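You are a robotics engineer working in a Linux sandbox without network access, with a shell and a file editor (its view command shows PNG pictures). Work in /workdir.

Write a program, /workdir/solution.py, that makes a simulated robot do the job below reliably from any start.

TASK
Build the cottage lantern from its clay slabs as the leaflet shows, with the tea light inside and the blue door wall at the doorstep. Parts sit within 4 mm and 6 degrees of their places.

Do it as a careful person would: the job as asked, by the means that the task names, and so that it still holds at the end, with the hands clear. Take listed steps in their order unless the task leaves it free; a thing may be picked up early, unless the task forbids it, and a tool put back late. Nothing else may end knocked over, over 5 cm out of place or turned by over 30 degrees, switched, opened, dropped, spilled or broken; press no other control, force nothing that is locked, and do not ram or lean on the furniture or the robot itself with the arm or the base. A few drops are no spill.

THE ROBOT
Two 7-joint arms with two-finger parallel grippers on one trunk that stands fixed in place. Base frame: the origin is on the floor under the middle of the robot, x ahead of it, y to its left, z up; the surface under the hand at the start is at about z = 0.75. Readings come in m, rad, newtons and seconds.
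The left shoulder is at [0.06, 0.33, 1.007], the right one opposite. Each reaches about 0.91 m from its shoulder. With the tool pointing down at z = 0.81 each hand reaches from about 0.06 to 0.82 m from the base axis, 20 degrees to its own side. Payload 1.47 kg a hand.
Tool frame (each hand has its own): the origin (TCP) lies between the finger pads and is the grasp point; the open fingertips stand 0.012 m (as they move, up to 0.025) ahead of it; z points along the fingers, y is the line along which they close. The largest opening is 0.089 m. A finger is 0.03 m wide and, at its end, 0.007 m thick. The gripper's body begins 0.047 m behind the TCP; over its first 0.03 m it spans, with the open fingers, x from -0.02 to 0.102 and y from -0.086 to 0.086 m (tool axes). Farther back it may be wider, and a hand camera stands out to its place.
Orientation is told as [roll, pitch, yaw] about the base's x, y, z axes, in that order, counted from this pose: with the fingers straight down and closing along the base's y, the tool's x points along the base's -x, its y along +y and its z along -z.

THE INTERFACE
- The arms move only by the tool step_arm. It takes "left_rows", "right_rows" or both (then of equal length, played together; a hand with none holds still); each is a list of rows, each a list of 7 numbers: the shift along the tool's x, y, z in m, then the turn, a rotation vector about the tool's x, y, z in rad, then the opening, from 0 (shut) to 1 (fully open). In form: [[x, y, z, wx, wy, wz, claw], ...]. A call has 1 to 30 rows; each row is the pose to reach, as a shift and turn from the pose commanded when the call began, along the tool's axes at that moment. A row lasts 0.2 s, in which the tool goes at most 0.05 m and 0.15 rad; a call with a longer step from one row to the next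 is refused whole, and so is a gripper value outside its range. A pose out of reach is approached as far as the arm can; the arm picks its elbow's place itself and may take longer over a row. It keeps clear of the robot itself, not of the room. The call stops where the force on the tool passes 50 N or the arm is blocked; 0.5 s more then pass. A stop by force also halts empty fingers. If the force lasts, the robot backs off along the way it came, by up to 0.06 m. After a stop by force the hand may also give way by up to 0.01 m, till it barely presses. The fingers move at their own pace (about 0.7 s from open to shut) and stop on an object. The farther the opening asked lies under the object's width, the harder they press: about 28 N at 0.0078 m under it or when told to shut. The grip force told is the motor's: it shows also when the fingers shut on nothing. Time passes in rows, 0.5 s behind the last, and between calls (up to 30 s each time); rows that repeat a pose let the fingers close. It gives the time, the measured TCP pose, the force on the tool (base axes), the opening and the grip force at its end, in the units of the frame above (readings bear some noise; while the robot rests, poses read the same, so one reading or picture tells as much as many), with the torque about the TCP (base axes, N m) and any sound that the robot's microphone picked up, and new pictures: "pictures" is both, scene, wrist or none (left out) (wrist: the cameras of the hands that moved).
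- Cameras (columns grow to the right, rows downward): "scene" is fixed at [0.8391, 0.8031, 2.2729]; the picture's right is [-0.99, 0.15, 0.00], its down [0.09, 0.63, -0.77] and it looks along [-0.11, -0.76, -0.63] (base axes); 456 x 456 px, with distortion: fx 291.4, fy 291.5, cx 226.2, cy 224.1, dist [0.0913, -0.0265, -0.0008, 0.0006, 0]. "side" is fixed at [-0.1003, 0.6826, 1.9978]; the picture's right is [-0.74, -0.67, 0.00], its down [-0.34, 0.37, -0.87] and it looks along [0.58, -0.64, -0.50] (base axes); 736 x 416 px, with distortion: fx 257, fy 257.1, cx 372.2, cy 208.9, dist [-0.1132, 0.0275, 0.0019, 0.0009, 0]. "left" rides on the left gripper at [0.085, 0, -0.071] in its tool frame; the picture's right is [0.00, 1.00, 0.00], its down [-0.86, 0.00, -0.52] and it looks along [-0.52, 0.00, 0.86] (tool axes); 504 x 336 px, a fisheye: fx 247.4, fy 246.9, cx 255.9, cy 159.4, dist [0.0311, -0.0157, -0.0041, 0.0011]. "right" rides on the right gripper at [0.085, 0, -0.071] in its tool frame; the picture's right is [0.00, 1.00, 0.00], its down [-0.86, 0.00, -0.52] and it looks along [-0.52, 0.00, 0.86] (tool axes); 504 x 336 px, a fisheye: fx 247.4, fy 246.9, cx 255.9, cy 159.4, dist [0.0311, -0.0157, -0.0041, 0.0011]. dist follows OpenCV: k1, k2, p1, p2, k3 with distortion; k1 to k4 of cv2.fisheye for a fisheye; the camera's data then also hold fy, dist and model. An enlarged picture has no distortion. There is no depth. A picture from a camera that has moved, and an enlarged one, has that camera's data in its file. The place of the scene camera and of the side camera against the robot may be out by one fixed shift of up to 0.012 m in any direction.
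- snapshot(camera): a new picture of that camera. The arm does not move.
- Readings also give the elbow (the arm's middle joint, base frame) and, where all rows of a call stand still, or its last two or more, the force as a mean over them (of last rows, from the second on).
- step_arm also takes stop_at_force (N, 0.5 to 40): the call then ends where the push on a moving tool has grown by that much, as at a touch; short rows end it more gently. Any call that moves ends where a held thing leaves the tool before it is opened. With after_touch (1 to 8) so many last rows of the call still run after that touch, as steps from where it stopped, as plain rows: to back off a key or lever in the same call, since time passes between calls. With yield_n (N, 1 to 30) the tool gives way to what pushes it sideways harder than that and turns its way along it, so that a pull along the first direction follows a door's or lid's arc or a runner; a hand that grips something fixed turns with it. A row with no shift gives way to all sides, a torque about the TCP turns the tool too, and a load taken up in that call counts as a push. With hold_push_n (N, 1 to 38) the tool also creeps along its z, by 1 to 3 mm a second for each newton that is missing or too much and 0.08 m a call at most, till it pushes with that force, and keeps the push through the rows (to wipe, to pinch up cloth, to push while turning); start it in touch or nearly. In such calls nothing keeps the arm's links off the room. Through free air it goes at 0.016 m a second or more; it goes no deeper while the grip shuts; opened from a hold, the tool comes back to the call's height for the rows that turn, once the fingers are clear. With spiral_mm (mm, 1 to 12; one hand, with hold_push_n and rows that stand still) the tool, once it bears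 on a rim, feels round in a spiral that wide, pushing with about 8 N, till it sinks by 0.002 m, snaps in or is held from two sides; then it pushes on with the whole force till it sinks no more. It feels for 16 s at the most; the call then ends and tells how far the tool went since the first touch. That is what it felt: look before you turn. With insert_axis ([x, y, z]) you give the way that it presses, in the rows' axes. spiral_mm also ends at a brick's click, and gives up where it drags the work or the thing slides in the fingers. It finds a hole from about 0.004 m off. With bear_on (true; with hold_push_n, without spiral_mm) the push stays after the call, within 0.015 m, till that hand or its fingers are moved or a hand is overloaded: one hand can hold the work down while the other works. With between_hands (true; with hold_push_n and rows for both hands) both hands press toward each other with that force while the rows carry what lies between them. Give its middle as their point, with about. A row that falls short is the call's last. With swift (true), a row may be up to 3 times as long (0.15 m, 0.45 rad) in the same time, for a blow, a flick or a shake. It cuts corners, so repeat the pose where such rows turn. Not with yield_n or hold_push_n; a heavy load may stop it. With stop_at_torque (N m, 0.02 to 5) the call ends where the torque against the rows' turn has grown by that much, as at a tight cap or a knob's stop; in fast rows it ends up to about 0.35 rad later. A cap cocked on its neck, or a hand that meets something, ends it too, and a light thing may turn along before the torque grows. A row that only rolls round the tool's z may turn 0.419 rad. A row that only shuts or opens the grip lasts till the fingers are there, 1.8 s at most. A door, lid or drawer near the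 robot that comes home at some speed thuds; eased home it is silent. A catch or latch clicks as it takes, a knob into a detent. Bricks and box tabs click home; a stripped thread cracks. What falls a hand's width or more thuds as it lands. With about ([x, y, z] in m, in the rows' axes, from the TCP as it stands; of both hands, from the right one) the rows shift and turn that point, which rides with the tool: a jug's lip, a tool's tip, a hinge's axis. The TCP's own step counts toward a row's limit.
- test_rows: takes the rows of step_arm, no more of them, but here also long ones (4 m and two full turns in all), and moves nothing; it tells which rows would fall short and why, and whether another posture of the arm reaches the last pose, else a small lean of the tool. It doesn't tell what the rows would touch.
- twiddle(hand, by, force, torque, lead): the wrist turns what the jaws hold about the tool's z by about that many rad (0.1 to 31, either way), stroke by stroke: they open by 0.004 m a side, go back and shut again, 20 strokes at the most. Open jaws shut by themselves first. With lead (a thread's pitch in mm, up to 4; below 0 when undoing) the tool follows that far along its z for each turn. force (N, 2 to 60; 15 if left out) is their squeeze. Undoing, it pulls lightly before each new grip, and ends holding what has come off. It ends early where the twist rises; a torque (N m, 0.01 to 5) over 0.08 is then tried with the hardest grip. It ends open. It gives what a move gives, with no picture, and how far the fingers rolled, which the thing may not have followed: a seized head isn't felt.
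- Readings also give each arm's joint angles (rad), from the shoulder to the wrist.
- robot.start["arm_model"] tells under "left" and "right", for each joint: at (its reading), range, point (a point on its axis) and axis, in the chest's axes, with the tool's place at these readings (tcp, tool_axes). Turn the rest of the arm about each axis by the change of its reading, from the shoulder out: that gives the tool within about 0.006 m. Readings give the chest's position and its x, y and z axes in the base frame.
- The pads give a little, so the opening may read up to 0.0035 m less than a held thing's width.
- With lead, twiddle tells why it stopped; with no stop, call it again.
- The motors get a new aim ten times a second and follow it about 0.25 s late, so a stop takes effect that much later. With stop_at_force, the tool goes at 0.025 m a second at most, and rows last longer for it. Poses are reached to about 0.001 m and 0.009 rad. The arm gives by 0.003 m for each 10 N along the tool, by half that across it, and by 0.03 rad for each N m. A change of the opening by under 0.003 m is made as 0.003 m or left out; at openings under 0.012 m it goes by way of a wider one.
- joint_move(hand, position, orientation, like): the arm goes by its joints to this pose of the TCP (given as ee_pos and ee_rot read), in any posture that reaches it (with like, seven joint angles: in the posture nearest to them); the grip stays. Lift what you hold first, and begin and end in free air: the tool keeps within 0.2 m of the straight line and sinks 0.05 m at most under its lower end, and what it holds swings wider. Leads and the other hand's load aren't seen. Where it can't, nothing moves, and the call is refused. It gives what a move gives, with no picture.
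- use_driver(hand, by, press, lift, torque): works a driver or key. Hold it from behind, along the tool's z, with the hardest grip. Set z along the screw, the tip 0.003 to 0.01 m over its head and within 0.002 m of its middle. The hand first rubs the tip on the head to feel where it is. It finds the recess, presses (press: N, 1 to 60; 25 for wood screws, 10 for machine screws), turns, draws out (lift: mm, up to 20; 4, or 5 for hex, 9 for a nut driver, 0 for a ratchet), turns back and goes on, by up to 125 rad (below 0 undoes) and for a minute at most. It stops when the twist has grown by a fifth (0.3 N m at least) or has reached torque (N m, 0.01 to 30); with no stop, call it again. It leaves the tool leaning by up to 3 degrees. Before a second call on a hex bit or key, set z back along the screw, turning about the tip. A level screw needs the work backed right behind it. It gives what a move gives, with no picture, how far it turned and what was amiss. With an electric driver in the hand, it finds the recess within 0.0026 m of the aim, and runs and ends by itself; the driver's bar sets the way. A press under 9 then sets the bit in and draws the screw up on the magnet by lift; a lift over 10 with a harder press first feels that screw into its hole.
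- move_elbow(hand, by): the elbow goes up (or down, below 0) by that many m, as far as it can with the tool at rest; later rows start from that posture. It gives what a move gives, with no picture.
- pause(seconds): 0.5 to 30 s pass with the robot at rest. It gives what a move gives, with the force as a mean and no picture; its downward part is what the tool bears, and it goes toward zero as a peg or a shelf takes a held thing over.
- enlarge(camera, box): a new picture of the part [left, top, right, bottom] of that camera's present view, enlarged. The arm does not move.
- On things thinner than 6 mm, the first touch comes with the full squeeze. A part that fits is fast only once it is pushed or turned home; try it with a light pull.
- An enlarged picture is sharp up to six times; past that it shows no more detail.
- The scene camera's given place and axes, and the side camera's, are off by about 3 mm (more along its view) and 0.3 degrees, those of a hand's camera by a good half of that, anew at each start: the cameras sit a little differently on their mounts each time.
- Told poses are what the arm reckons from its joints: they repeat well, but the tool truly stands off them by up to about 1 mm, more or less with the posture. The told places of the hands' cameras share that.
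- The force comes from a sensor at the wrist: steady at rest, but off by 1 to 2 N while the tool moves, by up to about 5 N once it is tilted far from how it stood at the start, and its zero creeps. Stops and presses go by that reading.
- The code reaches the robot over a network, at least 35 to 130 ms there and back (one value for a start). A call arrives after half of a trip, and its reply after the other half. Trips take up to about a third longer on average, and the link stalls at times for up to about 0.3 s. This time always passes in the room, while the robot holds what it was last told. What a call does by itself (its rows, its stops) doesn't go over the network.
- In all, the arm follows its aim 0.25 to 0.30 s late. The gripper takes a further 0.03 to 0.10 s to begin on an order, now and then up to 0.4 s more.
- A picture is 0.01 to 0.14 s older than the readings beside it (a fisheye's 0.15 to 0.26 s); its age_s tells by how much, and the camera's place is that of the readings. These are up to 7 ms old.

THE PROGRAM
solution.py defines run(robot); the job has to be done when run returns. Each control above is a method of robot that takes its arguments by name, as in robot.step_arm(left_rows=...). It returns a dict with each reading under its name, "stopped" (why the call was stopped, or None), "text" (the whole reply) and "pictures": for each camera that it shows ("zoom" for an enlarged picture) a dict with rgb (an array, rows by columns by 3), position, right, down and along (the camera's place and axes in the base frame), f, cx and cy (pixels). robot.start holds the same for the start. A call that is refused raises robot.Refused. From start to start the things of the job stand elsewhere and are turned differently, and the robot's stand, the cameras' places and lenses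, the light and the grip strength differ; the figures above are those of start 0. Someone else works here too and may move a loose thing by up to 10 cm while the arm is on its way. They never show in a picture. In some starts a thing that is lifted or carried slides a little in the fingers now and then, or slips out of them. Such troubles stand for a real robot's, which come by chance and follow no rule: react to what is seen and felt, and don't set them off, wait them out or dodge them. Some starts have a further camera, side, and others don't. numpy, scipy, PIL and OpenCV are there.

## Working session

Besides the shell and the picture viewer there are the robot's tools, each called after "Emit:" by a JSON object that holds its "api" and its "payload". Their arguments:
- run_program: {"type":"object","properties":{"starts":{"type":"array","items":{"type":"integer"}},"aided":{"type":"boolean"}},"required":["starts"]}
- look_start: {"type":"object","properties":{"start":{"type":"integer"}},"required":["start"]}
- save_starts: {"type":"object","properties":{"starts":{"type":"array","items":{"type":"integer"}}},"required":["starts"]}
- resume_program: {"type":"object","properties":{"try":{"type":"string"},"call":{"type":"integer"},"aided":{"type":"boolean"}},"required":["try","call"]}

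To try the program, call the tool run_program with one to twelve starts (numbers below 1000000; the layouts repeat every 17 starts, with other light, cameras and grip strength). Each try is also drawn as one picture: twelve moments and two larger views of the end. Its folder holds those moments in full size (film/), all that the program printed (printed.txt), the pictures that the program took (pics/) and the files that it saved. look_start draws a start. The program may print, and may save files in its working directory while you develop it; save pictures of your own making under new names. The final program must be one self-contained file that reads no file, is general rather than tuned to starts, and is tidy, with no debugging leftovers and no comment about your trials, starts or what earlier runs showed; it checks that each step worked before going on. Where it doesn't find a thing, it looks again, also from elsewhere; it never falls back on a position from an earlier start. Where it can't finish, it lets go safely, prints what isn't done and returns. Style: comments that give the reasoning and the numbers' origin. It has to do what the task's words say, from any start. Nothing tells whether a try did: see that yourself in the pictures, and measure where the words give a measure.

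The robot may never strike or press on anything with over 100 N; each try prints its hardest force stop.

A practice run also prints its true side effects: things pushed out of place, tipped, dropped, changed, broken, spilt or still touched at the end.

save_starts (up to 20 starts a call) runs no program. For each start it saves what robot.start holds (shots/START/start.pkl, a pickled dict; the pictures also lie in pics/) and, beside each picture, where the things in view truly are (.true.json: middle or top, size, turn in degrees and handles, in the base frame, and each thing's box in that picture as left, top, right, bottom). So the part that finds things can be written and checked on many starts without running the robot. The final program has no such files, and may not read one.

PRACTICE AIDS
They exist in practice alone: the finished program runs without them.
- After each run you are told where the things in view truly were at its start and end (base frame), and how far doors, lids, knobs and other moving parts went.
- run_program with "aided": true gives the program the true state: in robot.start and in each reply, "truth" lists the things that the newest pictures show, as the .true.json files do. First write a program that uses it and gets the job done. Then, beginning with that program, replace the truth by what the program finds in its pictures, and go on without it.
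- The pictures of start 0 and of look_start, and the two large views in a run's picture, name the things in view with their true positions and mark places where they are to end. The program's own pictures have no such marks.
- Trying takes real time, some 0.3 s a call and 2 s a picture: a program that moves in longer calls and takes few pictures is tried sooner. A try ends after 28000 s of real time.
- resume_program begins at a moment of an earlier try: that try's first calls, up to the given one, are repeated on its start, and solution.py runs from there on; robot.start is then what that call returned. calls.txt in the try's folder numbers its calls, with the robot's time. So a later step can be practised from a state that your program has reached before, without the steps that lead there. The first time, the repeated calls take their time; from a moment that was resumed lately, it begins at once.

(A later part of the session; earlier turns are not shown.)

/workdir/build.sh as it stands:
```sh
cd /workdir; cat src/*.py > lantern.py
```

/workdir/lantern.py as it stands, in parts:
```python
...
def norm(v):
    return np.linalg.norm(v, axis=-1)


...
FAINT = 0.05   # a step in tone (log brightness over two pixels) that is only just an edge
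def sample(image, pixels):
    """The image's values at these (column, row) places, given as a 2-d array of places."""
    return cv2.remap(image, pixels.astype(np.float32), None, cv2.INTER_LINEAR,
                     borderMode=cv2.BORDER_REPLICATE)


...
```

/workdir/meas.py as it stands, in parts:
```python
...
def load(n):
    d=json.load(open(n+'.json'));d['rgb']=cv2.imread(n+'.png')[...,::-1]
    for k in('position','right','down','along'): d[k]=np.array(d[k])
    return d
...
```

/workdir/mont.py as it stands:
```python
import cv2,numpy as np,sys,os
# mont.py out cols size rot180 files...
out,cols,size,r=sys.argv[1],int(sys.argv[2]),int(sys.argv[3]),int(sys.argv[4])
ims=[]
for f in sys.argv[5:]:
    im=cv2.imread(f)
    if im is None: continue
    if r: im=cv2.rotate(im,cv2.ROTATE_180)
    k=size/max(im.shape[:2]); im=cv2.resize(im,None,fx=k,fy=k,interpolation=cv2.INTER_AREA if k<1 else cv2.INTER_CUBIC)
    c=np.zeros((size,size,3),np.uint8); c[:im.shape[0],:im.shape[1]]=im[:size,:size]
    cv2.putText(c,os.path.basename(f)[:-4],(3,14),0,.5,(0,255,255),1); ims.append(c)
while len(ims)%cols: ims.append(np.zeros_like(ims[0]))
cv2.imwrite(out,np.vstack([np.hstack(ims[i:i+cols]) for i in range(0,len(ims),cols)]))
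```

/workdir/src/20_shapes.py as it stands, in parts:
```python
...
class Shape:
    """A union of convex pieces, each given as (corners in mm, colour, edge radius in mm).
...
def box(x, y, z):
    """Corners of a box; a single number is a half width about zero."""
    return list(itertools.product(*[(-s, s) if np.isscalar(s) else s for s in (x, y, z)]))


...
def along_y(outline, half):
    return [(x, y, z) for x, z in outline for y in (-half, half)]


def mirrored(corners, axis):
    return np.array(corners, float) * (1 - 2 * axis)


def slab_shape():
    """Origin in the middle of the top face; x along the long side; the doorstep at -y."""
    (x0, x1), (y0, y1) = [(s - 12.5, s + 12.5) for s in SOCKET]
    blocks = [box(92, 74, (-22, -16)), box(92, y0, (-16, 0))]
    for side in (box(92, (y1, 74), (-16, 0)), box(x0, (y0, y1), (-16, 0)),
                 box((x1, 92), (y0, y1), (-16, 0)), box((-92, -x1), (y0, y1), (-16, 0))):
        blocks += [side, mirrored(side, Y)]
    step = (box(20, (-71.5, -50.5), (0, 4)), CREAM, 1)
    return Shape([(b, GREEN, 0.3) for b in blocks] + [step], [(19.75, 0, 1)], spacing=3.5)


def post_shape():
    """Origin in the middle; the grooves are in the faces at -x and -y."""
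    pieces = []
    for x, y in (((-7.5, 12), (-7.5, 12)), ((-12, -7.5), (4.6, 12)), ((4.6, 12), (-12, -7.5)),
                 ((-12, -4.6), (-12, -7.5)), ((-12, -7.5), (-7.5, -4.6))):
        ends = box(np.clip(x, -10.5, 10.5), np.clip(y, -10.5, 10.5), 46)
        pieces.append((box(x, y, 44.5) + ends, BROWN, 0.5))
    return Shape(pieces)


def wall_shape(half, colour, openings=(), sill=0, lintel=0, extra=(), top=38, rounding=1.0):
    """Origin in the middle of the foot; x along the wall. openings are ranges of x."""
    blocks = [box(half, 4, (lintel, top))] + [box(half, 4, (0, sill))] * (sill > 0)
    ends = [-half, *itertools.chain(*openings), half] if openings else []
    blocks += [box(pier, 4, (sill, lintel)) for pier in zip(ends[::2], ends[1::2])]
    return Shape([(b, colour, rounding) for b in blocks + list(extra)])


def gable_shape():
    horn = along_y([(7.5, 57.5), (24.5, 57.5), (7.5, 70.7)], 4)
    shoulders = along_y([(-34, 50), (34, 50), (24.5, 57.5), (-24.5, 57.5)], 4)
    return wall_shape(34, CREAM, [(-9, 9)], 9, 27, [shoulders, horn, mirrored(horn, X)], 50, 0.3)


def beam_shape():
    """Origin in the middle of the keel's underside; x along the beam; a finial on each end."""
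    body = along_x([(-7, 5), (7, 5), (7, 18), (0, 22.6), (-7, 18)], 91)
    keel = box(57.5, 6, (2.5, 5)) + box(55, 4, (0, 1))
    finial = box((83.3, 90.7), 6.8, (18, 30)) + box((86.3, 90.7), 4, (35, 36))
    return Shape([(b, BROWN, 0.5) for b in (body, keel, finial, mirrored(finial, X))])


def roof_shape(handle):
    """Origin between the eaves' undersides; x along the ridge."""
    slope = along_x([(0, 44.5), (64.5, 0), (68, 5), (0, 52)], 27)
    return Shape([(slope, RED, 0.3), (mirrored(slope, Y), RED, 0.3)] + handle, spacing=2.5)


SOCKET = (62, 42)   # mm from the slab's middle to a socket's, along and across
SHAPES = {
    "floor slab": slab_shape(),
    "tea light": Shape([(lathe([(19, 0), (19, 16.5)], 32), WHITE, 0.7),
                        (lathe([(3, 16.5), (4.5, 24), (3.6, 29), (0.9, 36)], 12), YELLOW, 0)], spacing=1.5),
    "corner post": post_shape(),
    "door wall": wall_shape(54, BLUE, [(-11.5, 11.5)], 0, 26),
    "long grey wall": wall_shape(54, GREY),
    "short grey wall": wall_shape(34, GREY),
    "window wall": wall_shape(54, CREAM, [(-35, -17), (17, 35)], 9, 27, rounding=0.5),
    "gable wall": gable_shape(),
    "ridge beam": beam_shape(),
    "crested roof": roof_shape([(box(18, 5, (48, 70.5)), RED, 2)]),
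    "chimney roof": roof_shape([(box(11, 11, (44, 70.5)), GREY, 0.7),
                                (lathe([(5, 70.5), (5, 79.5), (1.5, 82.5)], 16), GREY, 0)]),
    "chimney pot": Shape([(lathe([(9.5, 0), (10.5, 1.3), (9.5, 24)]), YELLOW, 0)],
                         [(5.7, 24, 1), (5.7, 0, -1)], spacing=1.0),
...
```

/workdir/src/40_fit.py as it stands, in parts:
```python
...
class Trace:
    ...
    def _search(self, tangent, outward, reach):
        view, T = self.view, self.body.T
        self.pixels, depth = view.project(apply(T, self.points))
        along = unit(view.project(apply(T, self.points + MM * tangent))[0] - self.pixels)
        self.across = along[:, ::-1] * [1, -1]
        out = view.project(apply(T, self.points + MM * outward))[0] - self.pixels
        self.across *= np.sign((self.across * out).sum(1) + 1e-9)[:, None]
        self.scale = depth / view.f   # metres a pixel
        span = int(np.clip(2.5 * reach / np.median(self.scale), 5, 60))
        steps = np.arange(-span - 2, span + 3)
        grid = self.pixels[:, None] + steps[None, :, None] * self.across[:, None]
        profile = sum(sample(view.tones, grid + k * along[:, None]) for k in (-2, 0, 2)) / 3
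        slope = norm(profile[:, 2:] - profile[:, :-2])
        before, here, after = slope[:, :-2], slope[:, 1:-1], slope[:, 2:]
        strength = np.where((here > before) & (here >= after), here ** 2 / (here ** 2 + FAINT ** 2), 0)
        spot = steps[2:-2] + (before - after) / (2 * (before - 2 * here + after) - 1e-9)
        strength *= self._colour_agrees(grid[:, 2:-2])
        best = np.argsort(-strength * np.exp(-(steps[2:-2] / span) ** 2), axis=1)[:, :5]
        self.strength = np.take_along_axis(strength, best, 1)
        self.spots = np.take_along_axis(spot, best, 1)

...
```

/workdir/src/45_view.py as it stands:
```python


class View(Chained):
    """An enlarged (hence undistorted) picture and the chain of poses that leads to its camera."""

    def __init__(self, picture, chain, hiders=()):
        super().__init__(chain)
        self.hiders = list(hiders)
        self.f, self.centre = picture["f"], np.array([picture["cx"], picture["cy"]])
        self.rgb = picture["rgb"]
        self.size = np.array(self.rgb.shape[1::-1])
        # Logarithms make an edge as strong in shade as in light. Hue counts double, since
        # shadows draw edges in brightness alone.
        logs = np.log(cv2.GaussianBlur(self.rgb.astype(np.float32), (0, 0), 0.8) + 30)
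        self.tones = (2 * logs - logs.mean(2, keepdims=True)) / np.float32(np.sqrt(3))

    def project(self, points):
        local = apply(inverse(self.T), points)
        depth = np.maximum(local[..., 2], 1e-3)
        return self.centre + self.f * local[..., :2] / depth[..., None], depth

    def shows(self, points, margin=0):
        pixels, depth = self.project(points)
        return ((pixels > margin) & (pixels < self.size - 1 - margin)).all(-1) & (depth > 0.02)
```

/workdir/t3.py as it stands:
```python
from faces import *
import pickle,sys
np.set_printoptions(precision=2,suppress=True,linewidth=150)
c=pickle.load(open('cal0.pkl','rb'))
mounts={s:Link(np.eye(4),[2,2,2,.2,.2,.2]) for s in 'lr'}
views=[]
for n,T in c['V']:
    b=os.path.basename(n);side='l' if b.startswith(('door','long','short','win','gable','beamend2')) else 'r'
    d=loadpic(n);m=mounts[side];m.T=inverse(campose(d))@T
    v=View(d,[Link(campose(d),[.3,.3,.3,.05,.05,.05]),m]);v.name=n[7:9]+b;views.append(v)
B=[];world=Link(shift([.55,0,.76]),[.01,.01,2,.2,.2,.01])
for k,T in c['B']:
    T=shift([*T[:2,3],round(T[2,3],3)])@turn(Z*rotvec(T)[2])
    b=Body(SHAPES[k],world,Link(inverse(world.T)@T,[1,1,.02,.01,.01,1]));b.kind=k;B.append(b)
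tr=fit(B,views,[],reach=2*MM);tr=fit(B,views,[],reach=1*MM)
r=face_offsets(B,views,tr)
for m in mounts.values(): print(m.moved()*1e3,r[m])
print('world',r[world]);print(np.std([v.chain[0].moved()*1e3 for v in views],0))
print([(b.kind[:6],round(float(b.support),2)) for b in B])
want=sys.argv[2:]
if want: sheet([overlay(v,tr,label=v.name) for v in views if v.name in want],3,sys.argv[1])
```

View /workdir/v/a.png

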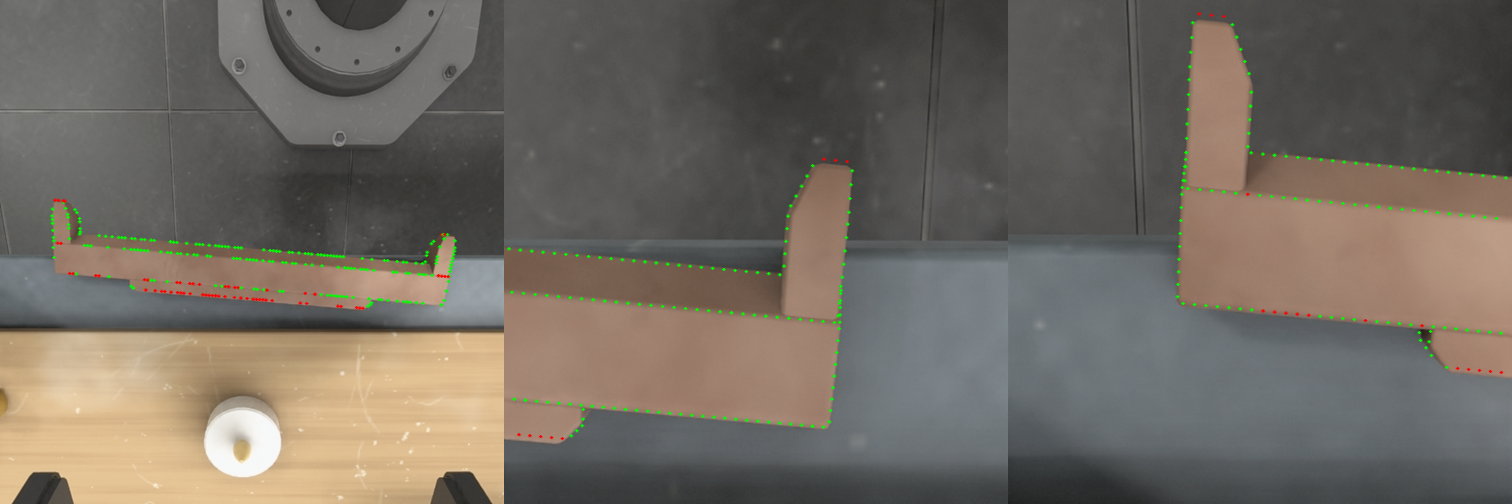

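```bash
cd /workdir && python - <<'E'
s=open('src/20_shapes.py').read()
s=s.replace("[(-7, 5), (7, 5), (7, 18), (0, 22.6), (-7, 18)]","[(-7, 5.6), (7, 5.6), (7, 18.4), (0, 22.9), (-7, 18.4)]").replace("box(57.5, 6, (2.5, 5))","box(57.5, 6, (3, 5.6))").replace("box((83.3, 90.7), 6.8, (18, 30)) + box((86.3, 90.7), 4, (35, 36))","box((83.3, 90.7), 6.6, (18.4, 30)) + box((86.3, 90.7), 3.8, (35, 35.7))")
open('src/20_shapes.py','w').write(s)
s=open('src/40_fit.py').read()
s=s.replace('''        profile = sum(sample(view.tones, grid + k * along[:, None]) for k in (-2, 0, 2)) / 3
        slope = norm(profile[:, 2:] - profile[:, :-2])
        before, here, after = slope[:, :-2], slope[:, 1:-1], slope[:, 2:]
        strength = np.where((here > before) & (here >= after), here ** 2 / (here ** 2 + FAINT ** 2), 0)
''','''        profile = sum(sample(view.smooth, grid + k * along[:, None]) for k in (-2, 0, 2)) / 3
        slope = norm(profile[:, 2:] - profile[:, :-2])
        before, here, after = slope[:, :-2], slope[:, 1:-1], slope[:, 2:]
        # Ratios make an edge as strong in shade as in light. Hue counts double, since shadows
        # draw edges in brightness alone.
        ratio = np.log((profile[:, 3:-1] + 30) / (profile[:, 1:-3] + 30))
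        step = ((2 * ratio - ratio.mean(2, keepdims=True)) ** 2).mean(2)
        strength = np.where((here > before) & (here >= after), step / (step + FAINT ** 2), 0)
''')
open('src/40_fit.py','w').write(s)
s=open('src/45_view.py').read()
a=s.index("        # Logarithms");b=s.index("    def project")
s=s[:a]+"        self.smooth = cv2.GaussianBlur(self.rgb.astype(np.float32), (0, 0), 0.8)\n\n"+s[b:]
open('src/45_view.py','w').write(s)
E
sh build.sh; python t3.py v/a.png 5_gable 5_door 5_win 5_short 5_shortend 5_sock1
```

```text
chimney pot: P 0.0 0.0 1.0 24.0 -0.05 | R -6 -0.0 24 +0.23 | R 10 -0.6 0 +0.11 | R 10 0.0 0 -0.01 | R 10 0.0 16 -0.02 | R 10 0.0 24 -0.08 | R 10 0.0 8 +0.01 | R 9 -0.6 0 +0.41 | R 9 0.0 24 +0.07 | 
chimney roof: P 0.0 0.0 1.0 70.5 -0.29 | P 0.0 0.57 -0.82 -36.6 -0.02 | P 0.0 0.57 0.82 42.8 +0.38 | P 0.0 0.82 -0.57 52.8 -0.38 | P 0.0 1.0 -0.0 11.0 -0.09 | P 0.0 1.0 0.0 0.0 +0.16 | P 1.0 0.0 -0.0 11.0 -0.10 | P 1.0 0.0 -0.0 27.0 -0.28 | R 1 0.8 80 +0.22 | R 2 0.8 80 +0.18 | R 5 -0.0 72 -0.06 | R 5 0.0 80 -0.08 | R 5 0.8 80 +0.03 | 
corner post: P 0.0 0.0 -1.0 46.0 -0.10 | P 0.0 0.0 1.0 46.0 -0.19 | P 0.0 0.71 -0.71 40.0 +0.15 | P 0.0 0.71 0.71 40.0 -0.11 | P 0.0 1.0 -0.0 -4.6 +0.05 | P 0.0 1.0 -0.0 12.0 -0.10 | P 0.0 1.0 0.0 7.5 +0.14 | P 0.71 0.0 -0.71 40.0 -0.07 | P 0.71 0.0 0.71 40.0 -0.11 | P 1.0 0.0 -0.0 -4.6 +0.00 | P 1.0 0.0 -0.0 12.0 -0.08 | P 1.0 0.0 -0.0 7.5 -0.09 | 
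crested roof: P 0.0 0.0 1.0 70.5 -0.43 | P 0.0 0.57 -0.82 -36.6 -0.09 | P 0.0 0.57 0.82 42.8 +0.44 | P 0.0 0.82 -0.57 52.8 -0.46 | P 0.0 1.0 -0.0 0.0 +0.21 | P 0.0 1.0 0.0 5.0 -0.08 | P 1.0 0.0 -0.0 18.0 +0.41 | P 1.0 0.0 -0.0 27.0 -0.26 | 
door wall: P 0.0 0.0 -1.0 -26.0 -0.12 | P 0.0 0.0 -1.0 0.0 -0.08 | P 0.0 0.0 1.0 38.0 -0.72 | P 0.0 1.0 0.0 4.0 +0.00 | P 1.0 0.0 -0.0 -11.5 -0.41 | P 1.0 0.0 -0.0 54.0 -0.07 | 
floor slab: P 0.0 0.0 -1.0 22.0 +0.21 | P 0.0 0.0 1.0 0.0 -0.48 | P 0.0 0.0 1.0 4.0 -0.39 | P 0.0 1.0 -0.0 -50.5 +0.33 | P 0.0 1.0 -0.0 -54.5 +0.20 | P 0.0 1.0 -0.0 29.5 +0.13 | P 0.0 1.0 0.0 71.5 -0.40 | P 0.0 1.0 0.0 74.0 -0.23 | P 1.0 0.0 -0.0 -74.5 +0.20 | P 1.0 0.0 -0.0 20.0 -0.12 | P 1.0 0.0 -0.0 49.5 +0.22 | P 1.0 0.0 0.0 92.0 -0.03 | R -20 -0.0 0 -0.19 | 
gable wall: P 0.0 0.0 -1.0 -27.0 -0.69 | P 0.0 0.0 -1.0 0.0 +0.05 | P 0.0 0.0 1.0 57.5 +0.79 | P 0.0 0.0 1.0 9.0 +0.47 | P 0.0 1.0 0.0 4.0 +0.10 | P 0.61 0.0 0.79 60.4 +0.15 | P 0.62 0.0 0.78 60.3 +0.40 | P 1.0 0.0 -0.0 -7.5 -0.09 | P 1.0 0.0 -0.0 -9.0 -0.05 | P 1.0 0.0 -0.0 34.0 -0.04 | 
long grey wall: P 0.0 0.0 -1.0 0.0 +0.11 | P 0.0 0.0 1.0 38.0 -0.86 | P 0.0 1.0 -0.0 4.0 -0.00 | P 1.0 0.0 -0.0 54.0 +0.02 | 
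ridge beam: P 0.0 0.0 -1.0 -5.6 +0.03 | P 0.0 0.0 1.0 35.7 -0.16 | P 0.0 0.54 0.84 19.3 -0.23 | P 0.0 0.83 -0.55 3.3 +0.16 | P 0.0 0.9 0.44 19.2 -0.01 | P 0.0 1.0 0.0 6.6 -0.03 | P 0.0 1.0 0.0 7.0 -0.06 | P 0.88 0.0 0.47 -59.7 +0.11 | P 1.0 0.0 -0.0 -83.3 +0.09 | P 1.0 0.0 -0.0 90.7 -0.07 | P 1.0 0.0 -0.0 91.0 -0.03 | 
short grey wall: P 0.0 0.0 -1.0 0.0 +0.18 | P 0.0 0.0 1.0 38.0 -0.58 | P 0.0 1.0 -0.0 4.0 +0.10 | P 1.0 0.0 -0.0 34.0 -0.07 | 
tea light: P 0.0 0.0 -1.0 0.0 -0.45 | P 0.0 0.0 1.0 16.5 +0.58 | P 0.0 0.0 1.0 36.0 -0.13 | R 1 0.3 32 -0.07 | R 1 0.3 40 -0.13 | R 19 0.0 0 +0.04 | R 19 0.0 16 +0.17 | R 19 0.0 8 -0.02 | R 2 0.3 32 +0.03 | R 3 -0.2 16 -0.17 | R 3 0.3 32 +0.12 | R 4 -0.2 16 -0.11 | R 4 -0.2 24 +0.04 | R 4 0.2 24 +0.01 | R 4 0.2 32 +0.09 | R 4 0.3 32 +0.07 | 
window wall: P 0.0 0.0 -1.0 -27.0 +0.38 | P 0.0 0.0 -1.0 0.0 +0.27 | P 0.0 0.0 1.0 38.0 -0.72 | P 0.0 0.0 1.0 9.0 -0.29 | P 0.0 1.0 -0.0 4.0 +0.06 | P 1.0 0.0 -0.0 -35.0 -0.02 | P 1.0 0.0 -0.0 17.0 +0.01 | P 1.0 0.0 -0.0 54.0 -0.17 | 
[ 0.25 -0.75 -1.21  8.47  0.51 -0.35] [-0.23 -1.12 -0.66  8.25 -0.24  0.75]
[-0.51 -1.23 -1.68  0.12 -2.67 -0.12] [-0.3  -1.58 -0.65  0.47 -2.99 -0.71]
world [-0.    0.   -1.2  -0.05  2.32  0.02]
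[0.41 0.56 0.46 1.55 1.17 1.05]
[('floor ', 0.79), ('tea li', 0.73), ('corner', 0.71), ('corner', 0.79), ('corner', 0.79), ('door w', 0.56), ('long g', 0.71), ('short ', 0.68), ('short ', 0.72), ('window', 0.55), ('window', 0.52), ('gable ', 0.71), ('gable ', 0.65), ('ridge ', 0.66), ('creste', 0.68), ('creste', 0.67), ('chimne', 0.73), ('chimne', 0.72)]
```

View /workdir/v/a.png

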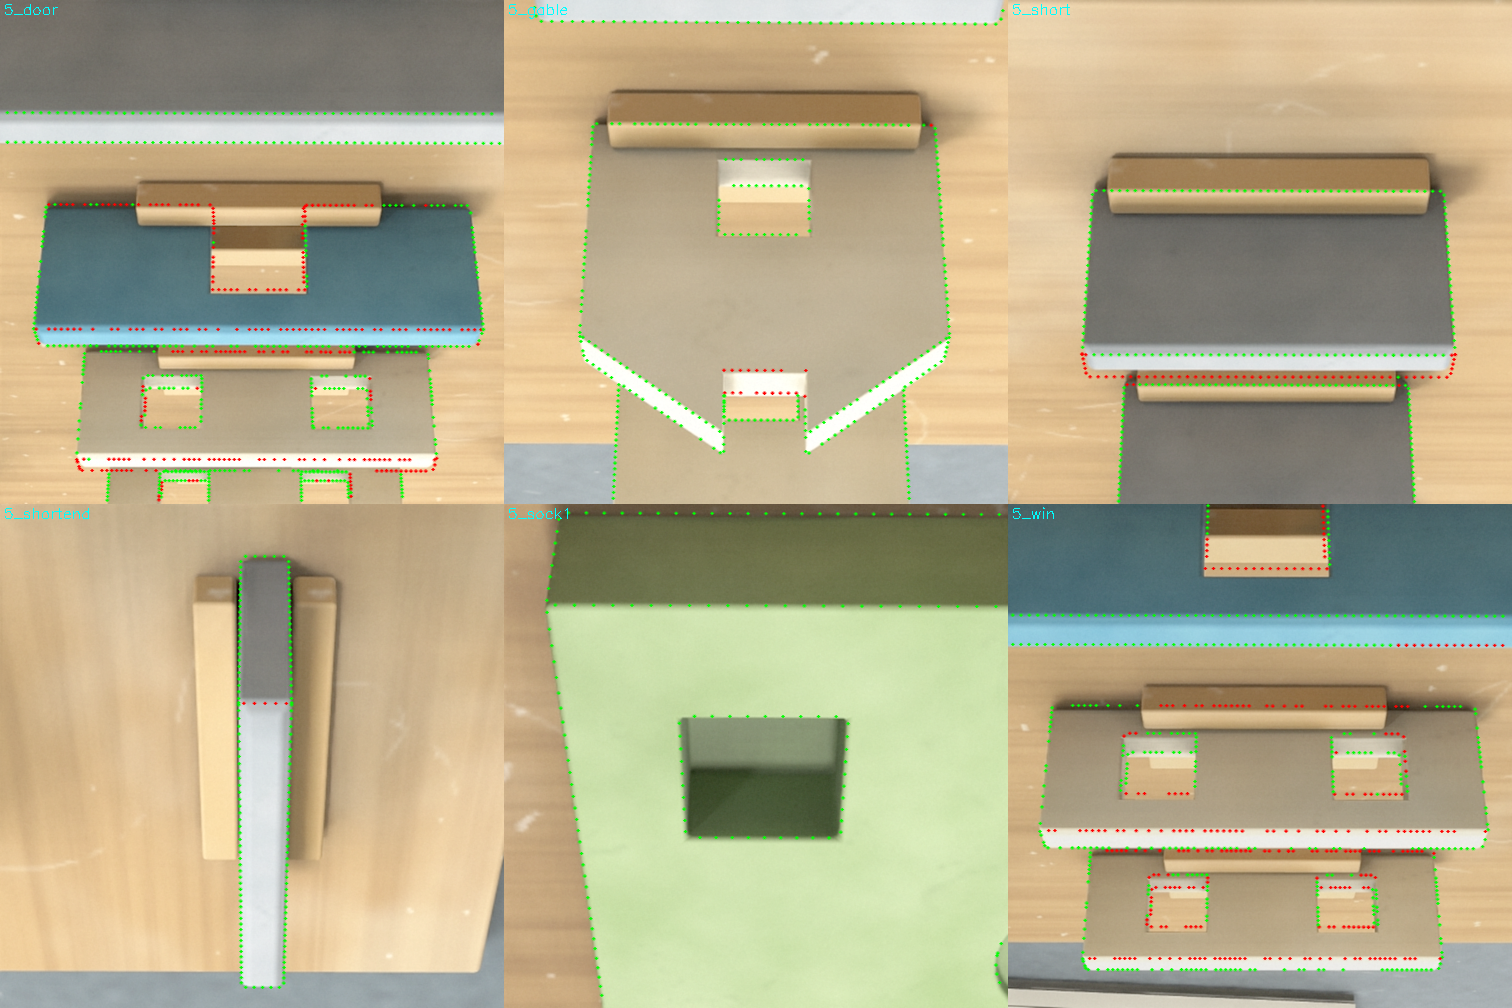

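```bash
cd /workdir && python - <<'E'
s=open('src/20_shapes.py').read()
a=s.index('def slab_shape');b=s.index('def beam_shape')
s=s[:a]+'''def slab_shape():
    """Origin in the middle of the top face; x along the long side; the doorstep at -y."""
    (x0, x1), (y0, y1) = [(s - 12.3, s + 12.3) for s in SOCKET]
    blocks = [box(92, 73.8, (-22, -16)), box(92, y0, (-16, 0))]
    for side in (box(92, (y1, 73.8), (-16, 0)), box(x0, (y0, y1), (-16, 0)),
                 box((x1, 92), (y0, y1), (-16, 0)), box((-92, -x1), (y0, y1), (-16, 0))):
        blocks += [side, mirrored(side, Y)]
    step = (box(20, (-71.1, -50.2), (0, 4)), CREAM, 1)
    return Shape([(b, GREEN, 0.3) for b in blocks] + [step], [(19.9, 0, 1)], spacing=3.5)


def bevelled(x, y, z, whole):
    """The corners of a block that is cut from a part (whole: its ranges) with bevelled ends."""
    (x0, x1), (y0, y1), (z0, z1) = np.array(whole) + [BEVEL, -BEVEL]
    return box(x, y, np.clip(z, z0, z1)) + box(np.clip(x, x0, x1), np.clip(y, y0, y1), z)


def post_shape():
    """Origin in the middle; the grooves are in the faces at -x and -y."""
    whole = [(-12, 12), (-12, 12), (-46, 46)]
    strips = [((-7.5, 12), (-7.5, 12)), ((-12, -7.5), (4.6, 12)), ((4.6, 12), (-12, -7.5)),
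              ((-12, -4.6), (-12, -7.5)), ((-12, -7.5), (-7.5, -4.6))]
    return Shape([(bevelled(x, y, whole[2], whole), BROWN, 0.5) for x, y in strips])


def wall_shape(half, colour, openings=(), sill=0, lintel=0, top=38, crown=()):
    """Origin in the middle of the foot; x along the wall. openings are ranges of x."""
    whole = [(-half, half), (-4, 4), (0, 100 if crown else top)]
    ends = [-half, *itertools.chain(*openings), half] if openings else []
    blocks = [(whole[0], (lintel, top))] + [(whole[0], (0, sill))] * (sill > 0)
    blocks += [(pier, (sill, lintel)) for pier in zip(ends[::2], ends[1::2])]
    blocks = [bevelled(x, whole[1], z, whole) for x, z in blocks] + list(crown)
    return Shape([(b, colour, 0.3) for b in blocks])


def gable_shape():
    horn = along_y([(7.5, 58), (24.2, 58), (7.5, 71)], 4)
    shoulders = along_y([(-34, 50.4), (34, 50.4), (24.2, 58), (-24.2, 58)], 4)
    return wall_shape(34, CREAM, [(-9, 9)], 9.5, 27.5, 50.4, [shoulders, horn, mirrored(horn, X)])


'''+s[b:]
s=s.replace('SOCKET = (62','BEVEL = 1.5         # mm taken off the edges round the ends of posts and walls\nSOCKET = (62')
s=s.replace('[(-11.5, 11.5)], 0, 26','[(-12, 12)], 0, 27').replace('9, 27, rounding=0.5','9, 27')
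s=s.replace('[(0, 44.5), (64.5, 0), (68, 5), (0, 52)], 27','[(0, 44.5), (64.2, 0), (67.8, 5.6), (0, 52.6)], 26.8').replace('box(18, 5, (48, 70.5))','box(18.4, 5, (48, 70.4))').replace('(19, 16.5)], 32','(19, 17)], 32').replace('(3, 16.5)','(3, 17)').replace('(5.7,','(5.5,').replace('(9.5, 0), (10.5, 1.3)','(9.8, 0), (10.5, 1.0)')
open('src/20_shapes.py','w').write(s)
E
sh build.sh; python t3.py
```

```text
chimney pot: P 0.0 0.0 1.0 24.0 +0.14 | R -6 -0.0 24 +0.06 | R 10 -0.6 0 +0.11 | R 10 0.0 0 -0.02 | R 10 0.0 16 -0.02 | R 10 0.0 24 -0.10 | R 10 0.0 8 +0.01 | R 9 0.0 24 +0.07 | 
chimney roof: P 0.0 0.0 1.0 70.5 -0.24 | P 0.0 0.57 -0.82 -36.6 -0.24 | P 0.0 0.57 0.82 43.2 +0.14 | P 0.0 0.84 -0.54 54.0 -0.06 | P 0.0 1.0 -0.0 0.0 +0.21 | P 0.0 1.0 -0.0 11.0 -0.05 | P 1.0 0.0 -0.0 11.0 -0.09 | P 1.0 0.0 -0.0 26.8 -0.09 | R 1 0.8 80 +0.34 | R 2 0.8 80 +0.31 | R 4 0.8 80 +0.21 | R 5 -0.0 72 -0.06 | R 5 0.0 80 -0.10 | R 5 0.8 80 +0.15 | 
corner post: P 0.0 0.0 -1.0 46.0 -0.06 | P 0.0 0.0 1.0 46.0 -0.17 | P 0.0 0.71 -0.71 40.0 +0.21 | P 0.0 0.71 0.71 40.0 -0.10 | P 0.0 1.0 -0.0 -4.6 +0.05 | P 0.0 1.0 -0.0 12.0 -0.11 | P 0.0 1.0 0.0 7.5 +0.11 | P 0.71 0.0 -0.71 40.0 +0.12 | P 0.71 0.0 0.71 40.0 -0.12 | P 1.0 0.0 -0.0 -4.6 +0.00 | P 1.0 0.0 -0.0 12.0 -0.09 | P 1.0 0.0 -0.0 7.5 -0.08 | 
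crested roof: P 0.0 0.0 1.0 70.4 -0.44 | P 0.0 0.57 -0.82 -36.6 -0.22 | P 0.0 0.57 0.82 43.2 +0.14 | P 0.0 0.84 -0.54 54.0 -0.06 | P 0.0 1.0 0.0 0.0 +0.23 | P 0.0 1.0 0.0 5.0 -0.11 | P 1.0 0.0 -0.0 18.4 +0.26 | P 1.0 0.0 -0.0 26.8 -0.09 | 
door wall: P 0.0 0.0 -1.0 -27.0 -0.07 | P 0.0 0.0 1.0 38.0 -0.24 | P 0.0 0.71 -0.71 1.8 -0.23 | P 0.0 0.71 0.71 28.6 +0.03 | P 0.0 1.0 -0.0 4.0 -0.17 | P 0.71 0.0 -0.71 37.1 +0.46 | P 0.71 0.0 0.71 64.0 -0.34 | P 1.0 0.0 -0.0 -12.0 +0.02 | P 1.0 0.0 -0.0 54.0 -0.16 | 
floor slab: P 0.0 0.0 -1.0 22.0 +0.23 | P 0.0 0.0 1.0 0.0 -0.52 | P 0.0 0.0 1.0 4.0 -0.44 | P 0.0 1.0 -0.0 -50.2 +0.06 | P 0.0 1.0 -0.0 -54.3 +0.03 | P 0.0 1.0 0.0 29.7 -0.08 | P 0.0 1.0 0.0 71.1 -0.06 | P 0.0 1.0 0.0 73.8 -0.06 | P 1.0 0.0 -0.0 -74.3 +0.03 | P 1.0 0.0 -0.0 20.0 -0.10 | P 1.0 0.0 -0.0 49.7 +0.00 | P 1.0 0.0 -0.0 92.0 -0.06 | R -20 -0.0 0 -0.06 | 
gable wall: P 0.0 0.0 -1.0 -27.5 -0.27 | P 0.0 0.0 1.0 58.0 +0.25 | P 0.0 0.0 1.0 9.5 +0.13 | P 0.0 0.71 -0.71 1.8 -0.21 | P 0.0 1.0 0.0 4.0 +0.05 | P 0.61 0.0 0.79 60.6 -0.18 | P 0.61 0.0 0.79 60.7 +0.08 | P 1.0 0.0 -0.0 -7.5 -0.06 | P 1.0 0.0 -0.0 -9.0 -0.03 | P 1.0 0.0 -0.0 34.0 -0.08 | 
long grey wall: P 0.0 0.71 -0.71 1.8 -0.07 | P 0.0 0.71 0.71 28.6 +0.01 | P 0.0 1.0 -0.0 4.0 -0.18 | P 0.71 0.0 0.71 64.0 -0.28 | P 1.0 0.0 -0.0 54.0 -0.10 | 
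ridge beam: P 0.0 0.0 -1.0 -5.6 +0.07 | P 0.0 0.0 1.0 35.7 -0.20 | P 0.0 0.54 0.84 19.3 -0.27 | P 0.0 0.83 -0.55 3.3 +0.25 | P 0.0 0.9 0.44 19.2 -0.03 | P 0.0 1.0 0.0 6.6 -0.03 | P 0.0 1.0 0.0 7.0 -0.07 | P 0.88 0.0 0.47 -59.7 +0.12 | P 1.0 0.0 -0.0 -83.3 +0.12 | P 1.0 0.0 -0.0 90.7 -0.09 | P 1.0 0.0 -0.0 91.0 -0.05 | 
short grey wall: P 0.0 0.71 -0.71 1.8 +0.24 | P 0.0 0.71 0.71 28.6 -0.48 | P 0.0 1.0 0.0 4.0 -0.06 | P 0.71 0.0 0.71 49.9 -0.55 | P 1.0 0.0 -0.0 34.0 -0.11 | 
tea light: P 0.0 0.0 -1.0 0.0 -0.37 | P 0.0 0.0 1.0 17.0 +0.10 | P 0.0 0.0 1.0 36.0 -0.14 | R 1 0.3 32 -0.06 | R 1 0.3 40 -0.13 | R 19 0.0 0 +0.03 | R 19 0.0 16 +0.17 | R 19 0.0 8 -0.03 | R 2 0.3 32 +0.02 | R 3 -0.2 16 -0.12 | R 3 0.3 32 +0.11 | R 4 -0.2 16 -0.04 | R 4 -0.2 24 +0.08 | R 4 0.2 24 +0.00 | R 4 0.2 32 +0.09 | R 4 0.3 32 +0.02 | 
window wall: P 0.0 0.0 -1.0 -27.0 -0.70 | P 0.0 0.0 -1.0 0.0 -0.29 | P 0.0 0.0 1.0 38.0 -0.44 | P 0.0 0.0 1.0 9.0 +0.43 | P 0.0 0.71 -0.71 1.8 -0.20 | P 0.0 0.71 0.71 28.6 -0.02 | P 0.0 1.0 -0.0 4.0 -0.16 | P 0.71 0.0 -0.71 37.1 +0.33 | P 0.71 0.0 0.71 64.0 -0.17 | P 1.0 0.0 -0.0 -35.0 +0.03 | P 1.0 0.0 -0.0 17.0 -0.01 | P 1.0 0.0 -0.0 54.0 -0.20 | 
[-0.22 -2.02 -2.    2.65  1.76  0.03] [-0.56 -2.93 -1.01  1.36  0.75 -0.05]
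[-0.6  -0.96 -1.32  0.7  -2.43 -0.37] [-0.34 -1.44 -0.58  0.81 -2.8  -0.77]
world [-0.    0.   -1.03  0.29  2.41  0.03]
[0.34 0.5  0.42 1.35 1.08 1.04]
[('floor ', 0.82), ('tea li', 0.75), ('corner', 0.71), ('corner', 0.79), ('corner', 0.79), ('door w', 0.79), ('long g', 0.81), ('short ', 0.81), ('short ', 0.7), ('window', 0.63), ('window', 0.61), ('gable ', 0.77), ('gable ', 0.71), ('ridge ', 0.66), ('creste', 0.73), ('creste', 0.71), ('chimne', 0.76), ('chimne', 0.85)]
```

```bash
cd /workdir && sed -i 's/(17, 35)\], 9, 27)/(17, 35)], 9.5, 27.5)/' src/20_shapes.py && sh build.sh && python - <<'E'
import pickle,numpy as np
np.set_printoptions(precision=3,suppress=True,linewidth=160)
s=pickle.load(open('shots/0/start.pkl','rb'))
print(s.keys())
for side in('left','right'):
    m=s['arm_model'][side]
    for k in m: print(k,np.array(m[k]).tolist())
print({k:v for k,v in s['pictures']['left'].items() if k!='rgb'})
for i in range(17):
    s=pickle.load(open(f'shots/{i}/start.pkl','rb'))
    print(i,np.array(s['left_ee_pos']),np.array(s['left_joint angles']),np.array(s['right_ee_pos']),np.array(s['right_joint angles']),s['chest position'])
E
head -c 1500 runs/007_start0/calls.txt; python mont.py v/a.png 4 380 0 runs/004_start0/gtip_0_{0,0.25,0.5,1}.png runs/004_start0/gall_0_{0,0.25,0.5,1}.png; ls runs/004_start0/pics | head -20
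```

```text
dict_keys(['stopped', 'text', 'time', 'left_ee_pos', 'left_ee_rot', 'left_force', 'left_ft_torque', 'left_width', 'left_finger_force', 'left_joint angles', 'left_elbow', 'right_ee_pos', 'right_ee_rot', 'right_force', 'right_ft_torque', 'right_width', 'right_finger_force', 'right_joint angles', 'right_elbow', 'chest position', 'chest axes', 'pictures', 'arm_model'])
at [0.69063, -0.24051, -0.24278, 2.12162, -0.06056, 1.25419, -2.66808]
range [[-3.05433, 3.05433], [-2.02458, 2.05949], [-3.05433, 3.05433], [-0.05236, 3.15905], [-3.05433, 3.05433], [-1.65806, 3.10669], [-3.05433, 3.05433]]
point [[0.06, 0.33, 0.0], [0.06, 0.33, 0.0], [0.0062, 0.3745, 0.2846], [0.0524, 0.3527, 0.2967], [0.3656, 0.1974, 0.2636], [0.3656, 0.1974, 0.2636], [0.4333, 0.1628, 0.1666]]
axis [[0.0, 0.0, -1.0], [0.6371, 0.7708, 0.0], [0.1837, -0.1518, -0.9712], [0.4385, 0.8969, -0.0573], [-0.8458, 0.4333, 0.3112], [0.456, 0.89, 0.0002], [-0.0002, -0.0002, 1.0]]
slides [False, False, False, False, False, False, False]
tcp [0.4333, 0.1628, 0.0168]
tool_axes [[-1.0, 0.0, -0.0002], [0.0, 1.0, 0.0002], [0.0002, 0.0002, -1.0]]
at [1.38248, -0.58311, -0.84439, 2.21988, -0.43406, 1.35525, -2.41711]
range [[-3.05433, 3.05433], [-2.02458, 2.05949], [-3.05433, 3.05433], [-0.05236, 3.15905], [-3.05433, 3.05433], [-1.65806, 3.10669], [-3.05433, 3.05433]]
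point [[0.06, -0.33, 0.0], [0.06, -0.33, 0.0], [0.0298, -0.4885, 0.2446], [0.0738, -0.4673, 0.2638], [0.3567, -0.2593, 0.2594], [0.3567, -0.2593, 0.2594], [0.4135, -0.2087, 0.1625]]
axis [[0.0, 0.0, 1.0], [-0.9823, 0.1872, 0.0], [-0.1031, -0.541, 0.8347], [-0.5356, 0.7373, 0.4117], [0.73, 0.6494, -0.2132], [-0.6645, 0.7473, 0.0009], [-0.0001, 0.0012, -1.0]]
slides [False, False, False, False, False, False, False]
tcp [0.4135, -0.2085, 0.0127]
tool_axes [[-1.0, -0.0023, 0.0001], [-0.0023, 1.0, 0.0012], [-0.0001, 0.0012, -1.0]]
{'position': array([0.349, 0.164, 1.095]), 'right': array([0., 1., 0.]), 'down': array([ 0.857, -0.   ,  0.516]), 'along': array([ 0.516,  0.   , -0.857]), 'f': 247.4, 'cx': 255.9, 'cy': 159.4, 'fy': 246.9, 'dist': array([ 0.031, -0.016, -0.004,  0.001]), 'model': 'fisheye', 'age_s': 0.177}
0 [0.433 0.163 1.024] [ 0.691 -0.241 -0.243  2.122 -0.061  1.255 -2.669] [ 0.414 -0.208  1.02 ] [ 1.382 -0.583 -0.845  2.22  -0.435  1.354 -2.417] [0.0, 0.0001, 1.007]
1 [0.493 0.351 1.007] [-1.473 -0.524  1.197  2.056  0.503  1.325  2.684] [ 0.376 -0.108  1.109] [ 0.963 -0.318 -0.286  1.943 -0.089  1.503 -2.445] [-0.0001, 0.0, 1.0072]
2 [0.376 0.11  1.092] [ 0.728 -0.316 -0.098  2.    -0.03   1.454 -2.505] [ 0.397 -0.238  1.092] [ 1.342 -0.668 -0.738  2.077 -0.433  1.593 -2.429] [-0.0001, 0.0001, 1.0069]
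3 [0.374 0.578 1.07 ] [-0.639 -0.267 -0.026  2.021 -0.007  1.388  2.478] [ 0.406 -0.222  1.04 ] [ 1.36  -0.639 -0.805  2.197 -0.45   1.435 -2.412] [-0.0, 0.0, 1.007]
4 [0.447 0.232 1.026] [ 1.292 -0.45  -0.873  2.131 -0.353  1.326 -2.583] [ 0.437 -0.153  1.057] [ 1.504 -0.379 -0.894  2.002 -0.298  1.391 -2.442] [0.0, 0.0002, 1.007]
5 [0.422 0.19  1.034] [ 0.677 -0.318 -0.267  2.161 -0.086  1.29  -2.693] [ 0.406 -0.223  1.041] [ 1.36  -0.637 -0.805  2.192 -0.449  1.44  -2.414] [-0.0, -0.0002, 1.0069]
6 [0.448 0.116 1.057] [ 0.475 -0.124  0.028  1.916  0.003  1.347 -2.639] [ 0.397 -0.238  1.11 ] [ 1.354 -0.66  -0.73   2.018 -0.419  1.641 -2.435] [0.0, 0.0001, 1.0071]
7 [0.385 0.068 1.084] [ 0.585 -0.206  0.082  1.925  0.017  1.422 -2.48 ] [ 0.493 -0.359  1.018] [-1.433 -0.469  1.157  2.037  0.442  1.328  2.709] [-0.0, 0.0001, 1.0072]
8 [0.434 0.161 1.015] [ 0.689 -0.234 -0.241  2.14  -0.059  1.229 -2.667] [ 0.448 -0.67   1.052] [-0.475  0.131 -0.265  1.646  0.035  1.37   2.396] [-0.0001, -0.0001, 1.007]
9 [0.381 0.091 1.063] [ 0.782 -0.269 -0.122  2.044 -0.033  1.365 -2.47 ] [ 0.458 -0.362  1.005] [ 1.223 -0.644 -1.049  2.168 -0.56   1.367 -2.74 ] [0.0, -0.0001, 1.007]
10 [0.411 0.214 1.058] [ 0.653 -0.387 -0.274  2.145 -0.105  1.374 -2.719] [ 0.433 -0.164  1.009] [ 1.447 -0.393 -0.894  2.15  -0.319  1.26  -2.45 ] [-0.0001, -0.0002, 1.007]
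11 [0.379 0.1   1.104] [ 0.881 -0.291 -0.213  1.939 -0.061  1.485 -2.459] [ 0.392 -0.246  1.055] [ 1.302 -0.717 -0.752  2.204 -0.468  1.511 -2.424] [-0.0, -0.0, 1.0072]
12 [0.445 0.126 1.026] [ 0.906 -0.157 -0.391  2.028 -0.063  1.258 -2.604] [ 0.427 -0.178  1.037] [ 1.429 -0.463 -0.855  2.11  -0.353  1.358 -2.435] [0.0001, 0.0001, 1.0069]
13 [0.346 0.61  1.104] [-0.937 -0.26   0.138  1.916  0.035  1.484  2.335] [ 0.42  -0.195  1.043] [ 1.424 -0.539 -0.845  2.129 -0.401  1.403 -2.416] [0.0001, -0.0, 1.0071]
14 [0.365 0.143 1.083] [ 1.072 -0.452 -0.403  2.103 -0.175  1.461 -2.416] [ 0.49  -0.335  1.012] [ 1.306 -0.449 -1.127  2.065 -0.419  1.302 -2.805] [-0.0001, 0.0001, 1.0071]
15 [0.414 0.208 1.077] [ 0.653 -0.368 -0.262  2.077 -0.094  1.422 -2.719] [ 0.426 -0.18   1.007] [ 1.429 -0.463 -0.887  2.19  -0.37   1.276 -2.433] [0.0, 0.0001, 1.0072]
16 [0.449 0.254 1.049] [ 1.225 -0.459 -0.84   2.08  -0.342  1.389 -2.641] [ 0.428 -0.174  1.077] [ 1.461 -0.45  -0.845  1.99  -0.333  1.468 -2.438] [0.0, -0.0, 1.0069]
1 2.4 s step_arm
2 4.7 s step_arm
3 5.8 s step_arm
4 6.8 s step_arm
5 7.8 s step_arm
6 8.9 s step_arm
7 10.6 s pause
8 12.2 s pause
9 13.3 s step_arm
10 14.3 s step_arm
11 15.3 s step_arm
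12 16.4 s step_arm
13 17.5 s step_arm
14 18.5 s step_arm
15 19.6 s step_arm
16 20.6 s step_arm
17 22.1 s step_arm
18 23.6 s step_arm
19 25.0 s step_arm
20 26.6 s step_arm
21 28.0 s step_arm
22 29.5 s step_arm
23 31.0 s step_arm
24 32.4 s step_arm
25 34.4 s step_arm
26 35.5 s step_arm
27 36.5 s step_arm
28 37.6 s step_arm
29 38.6 s step_arm
30 40.2 s pause
31 41.9 s pause
32 42.9 s step_arm
33 44.0 s step_arm
34 45.0 s step_arm
35 46.1 s step_arm
36 47.2 s step_arm
37 48.2 s step_arm
38 49.3 s step_arm
39 50.3 s step_arm
40 51.8 s step_arm
41 53.2 s step_arm
42 54.6 s step_arm
43 56.1 s step_arm
44 57.6 s step_arm
45 59.0 s step_arm
46 60.5 s step_arm
47 61.9 s step_arm
000_left.json
000_left.png
000_right.json
000_right.png
000_scene.json
000_scene.png
000_side.json
000_side.png
016_zoom.json
016_zoom.png
017_zoom.json
017_zoom.png
021_zoom.json
021_zoom.png
022_zoom.json
022_zoom.png
027_zoom.json
027_zoom.png
028_zoom.json
028_zoom.png
```

```bash
cd /workdir && python - <<'E'
import cv2,numpy as np
ims=[cv2.imread(f'shots/{i}/pics/000_{s}.png') for i in range(17) for s in (['left'] if i%2 else ['right'])]
ims=[cv2.resize(i,(378,252),interpolation=cv2.INTER_AREA) for i in ims]+[np.zeros((252,378,3),'u1')]*3
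cv2.imwrite('v/b.png',np.vstack([np.hstack(ims[i:i+4]) for i in range(0,20,4)]))
E
```

```text
(no output)
```

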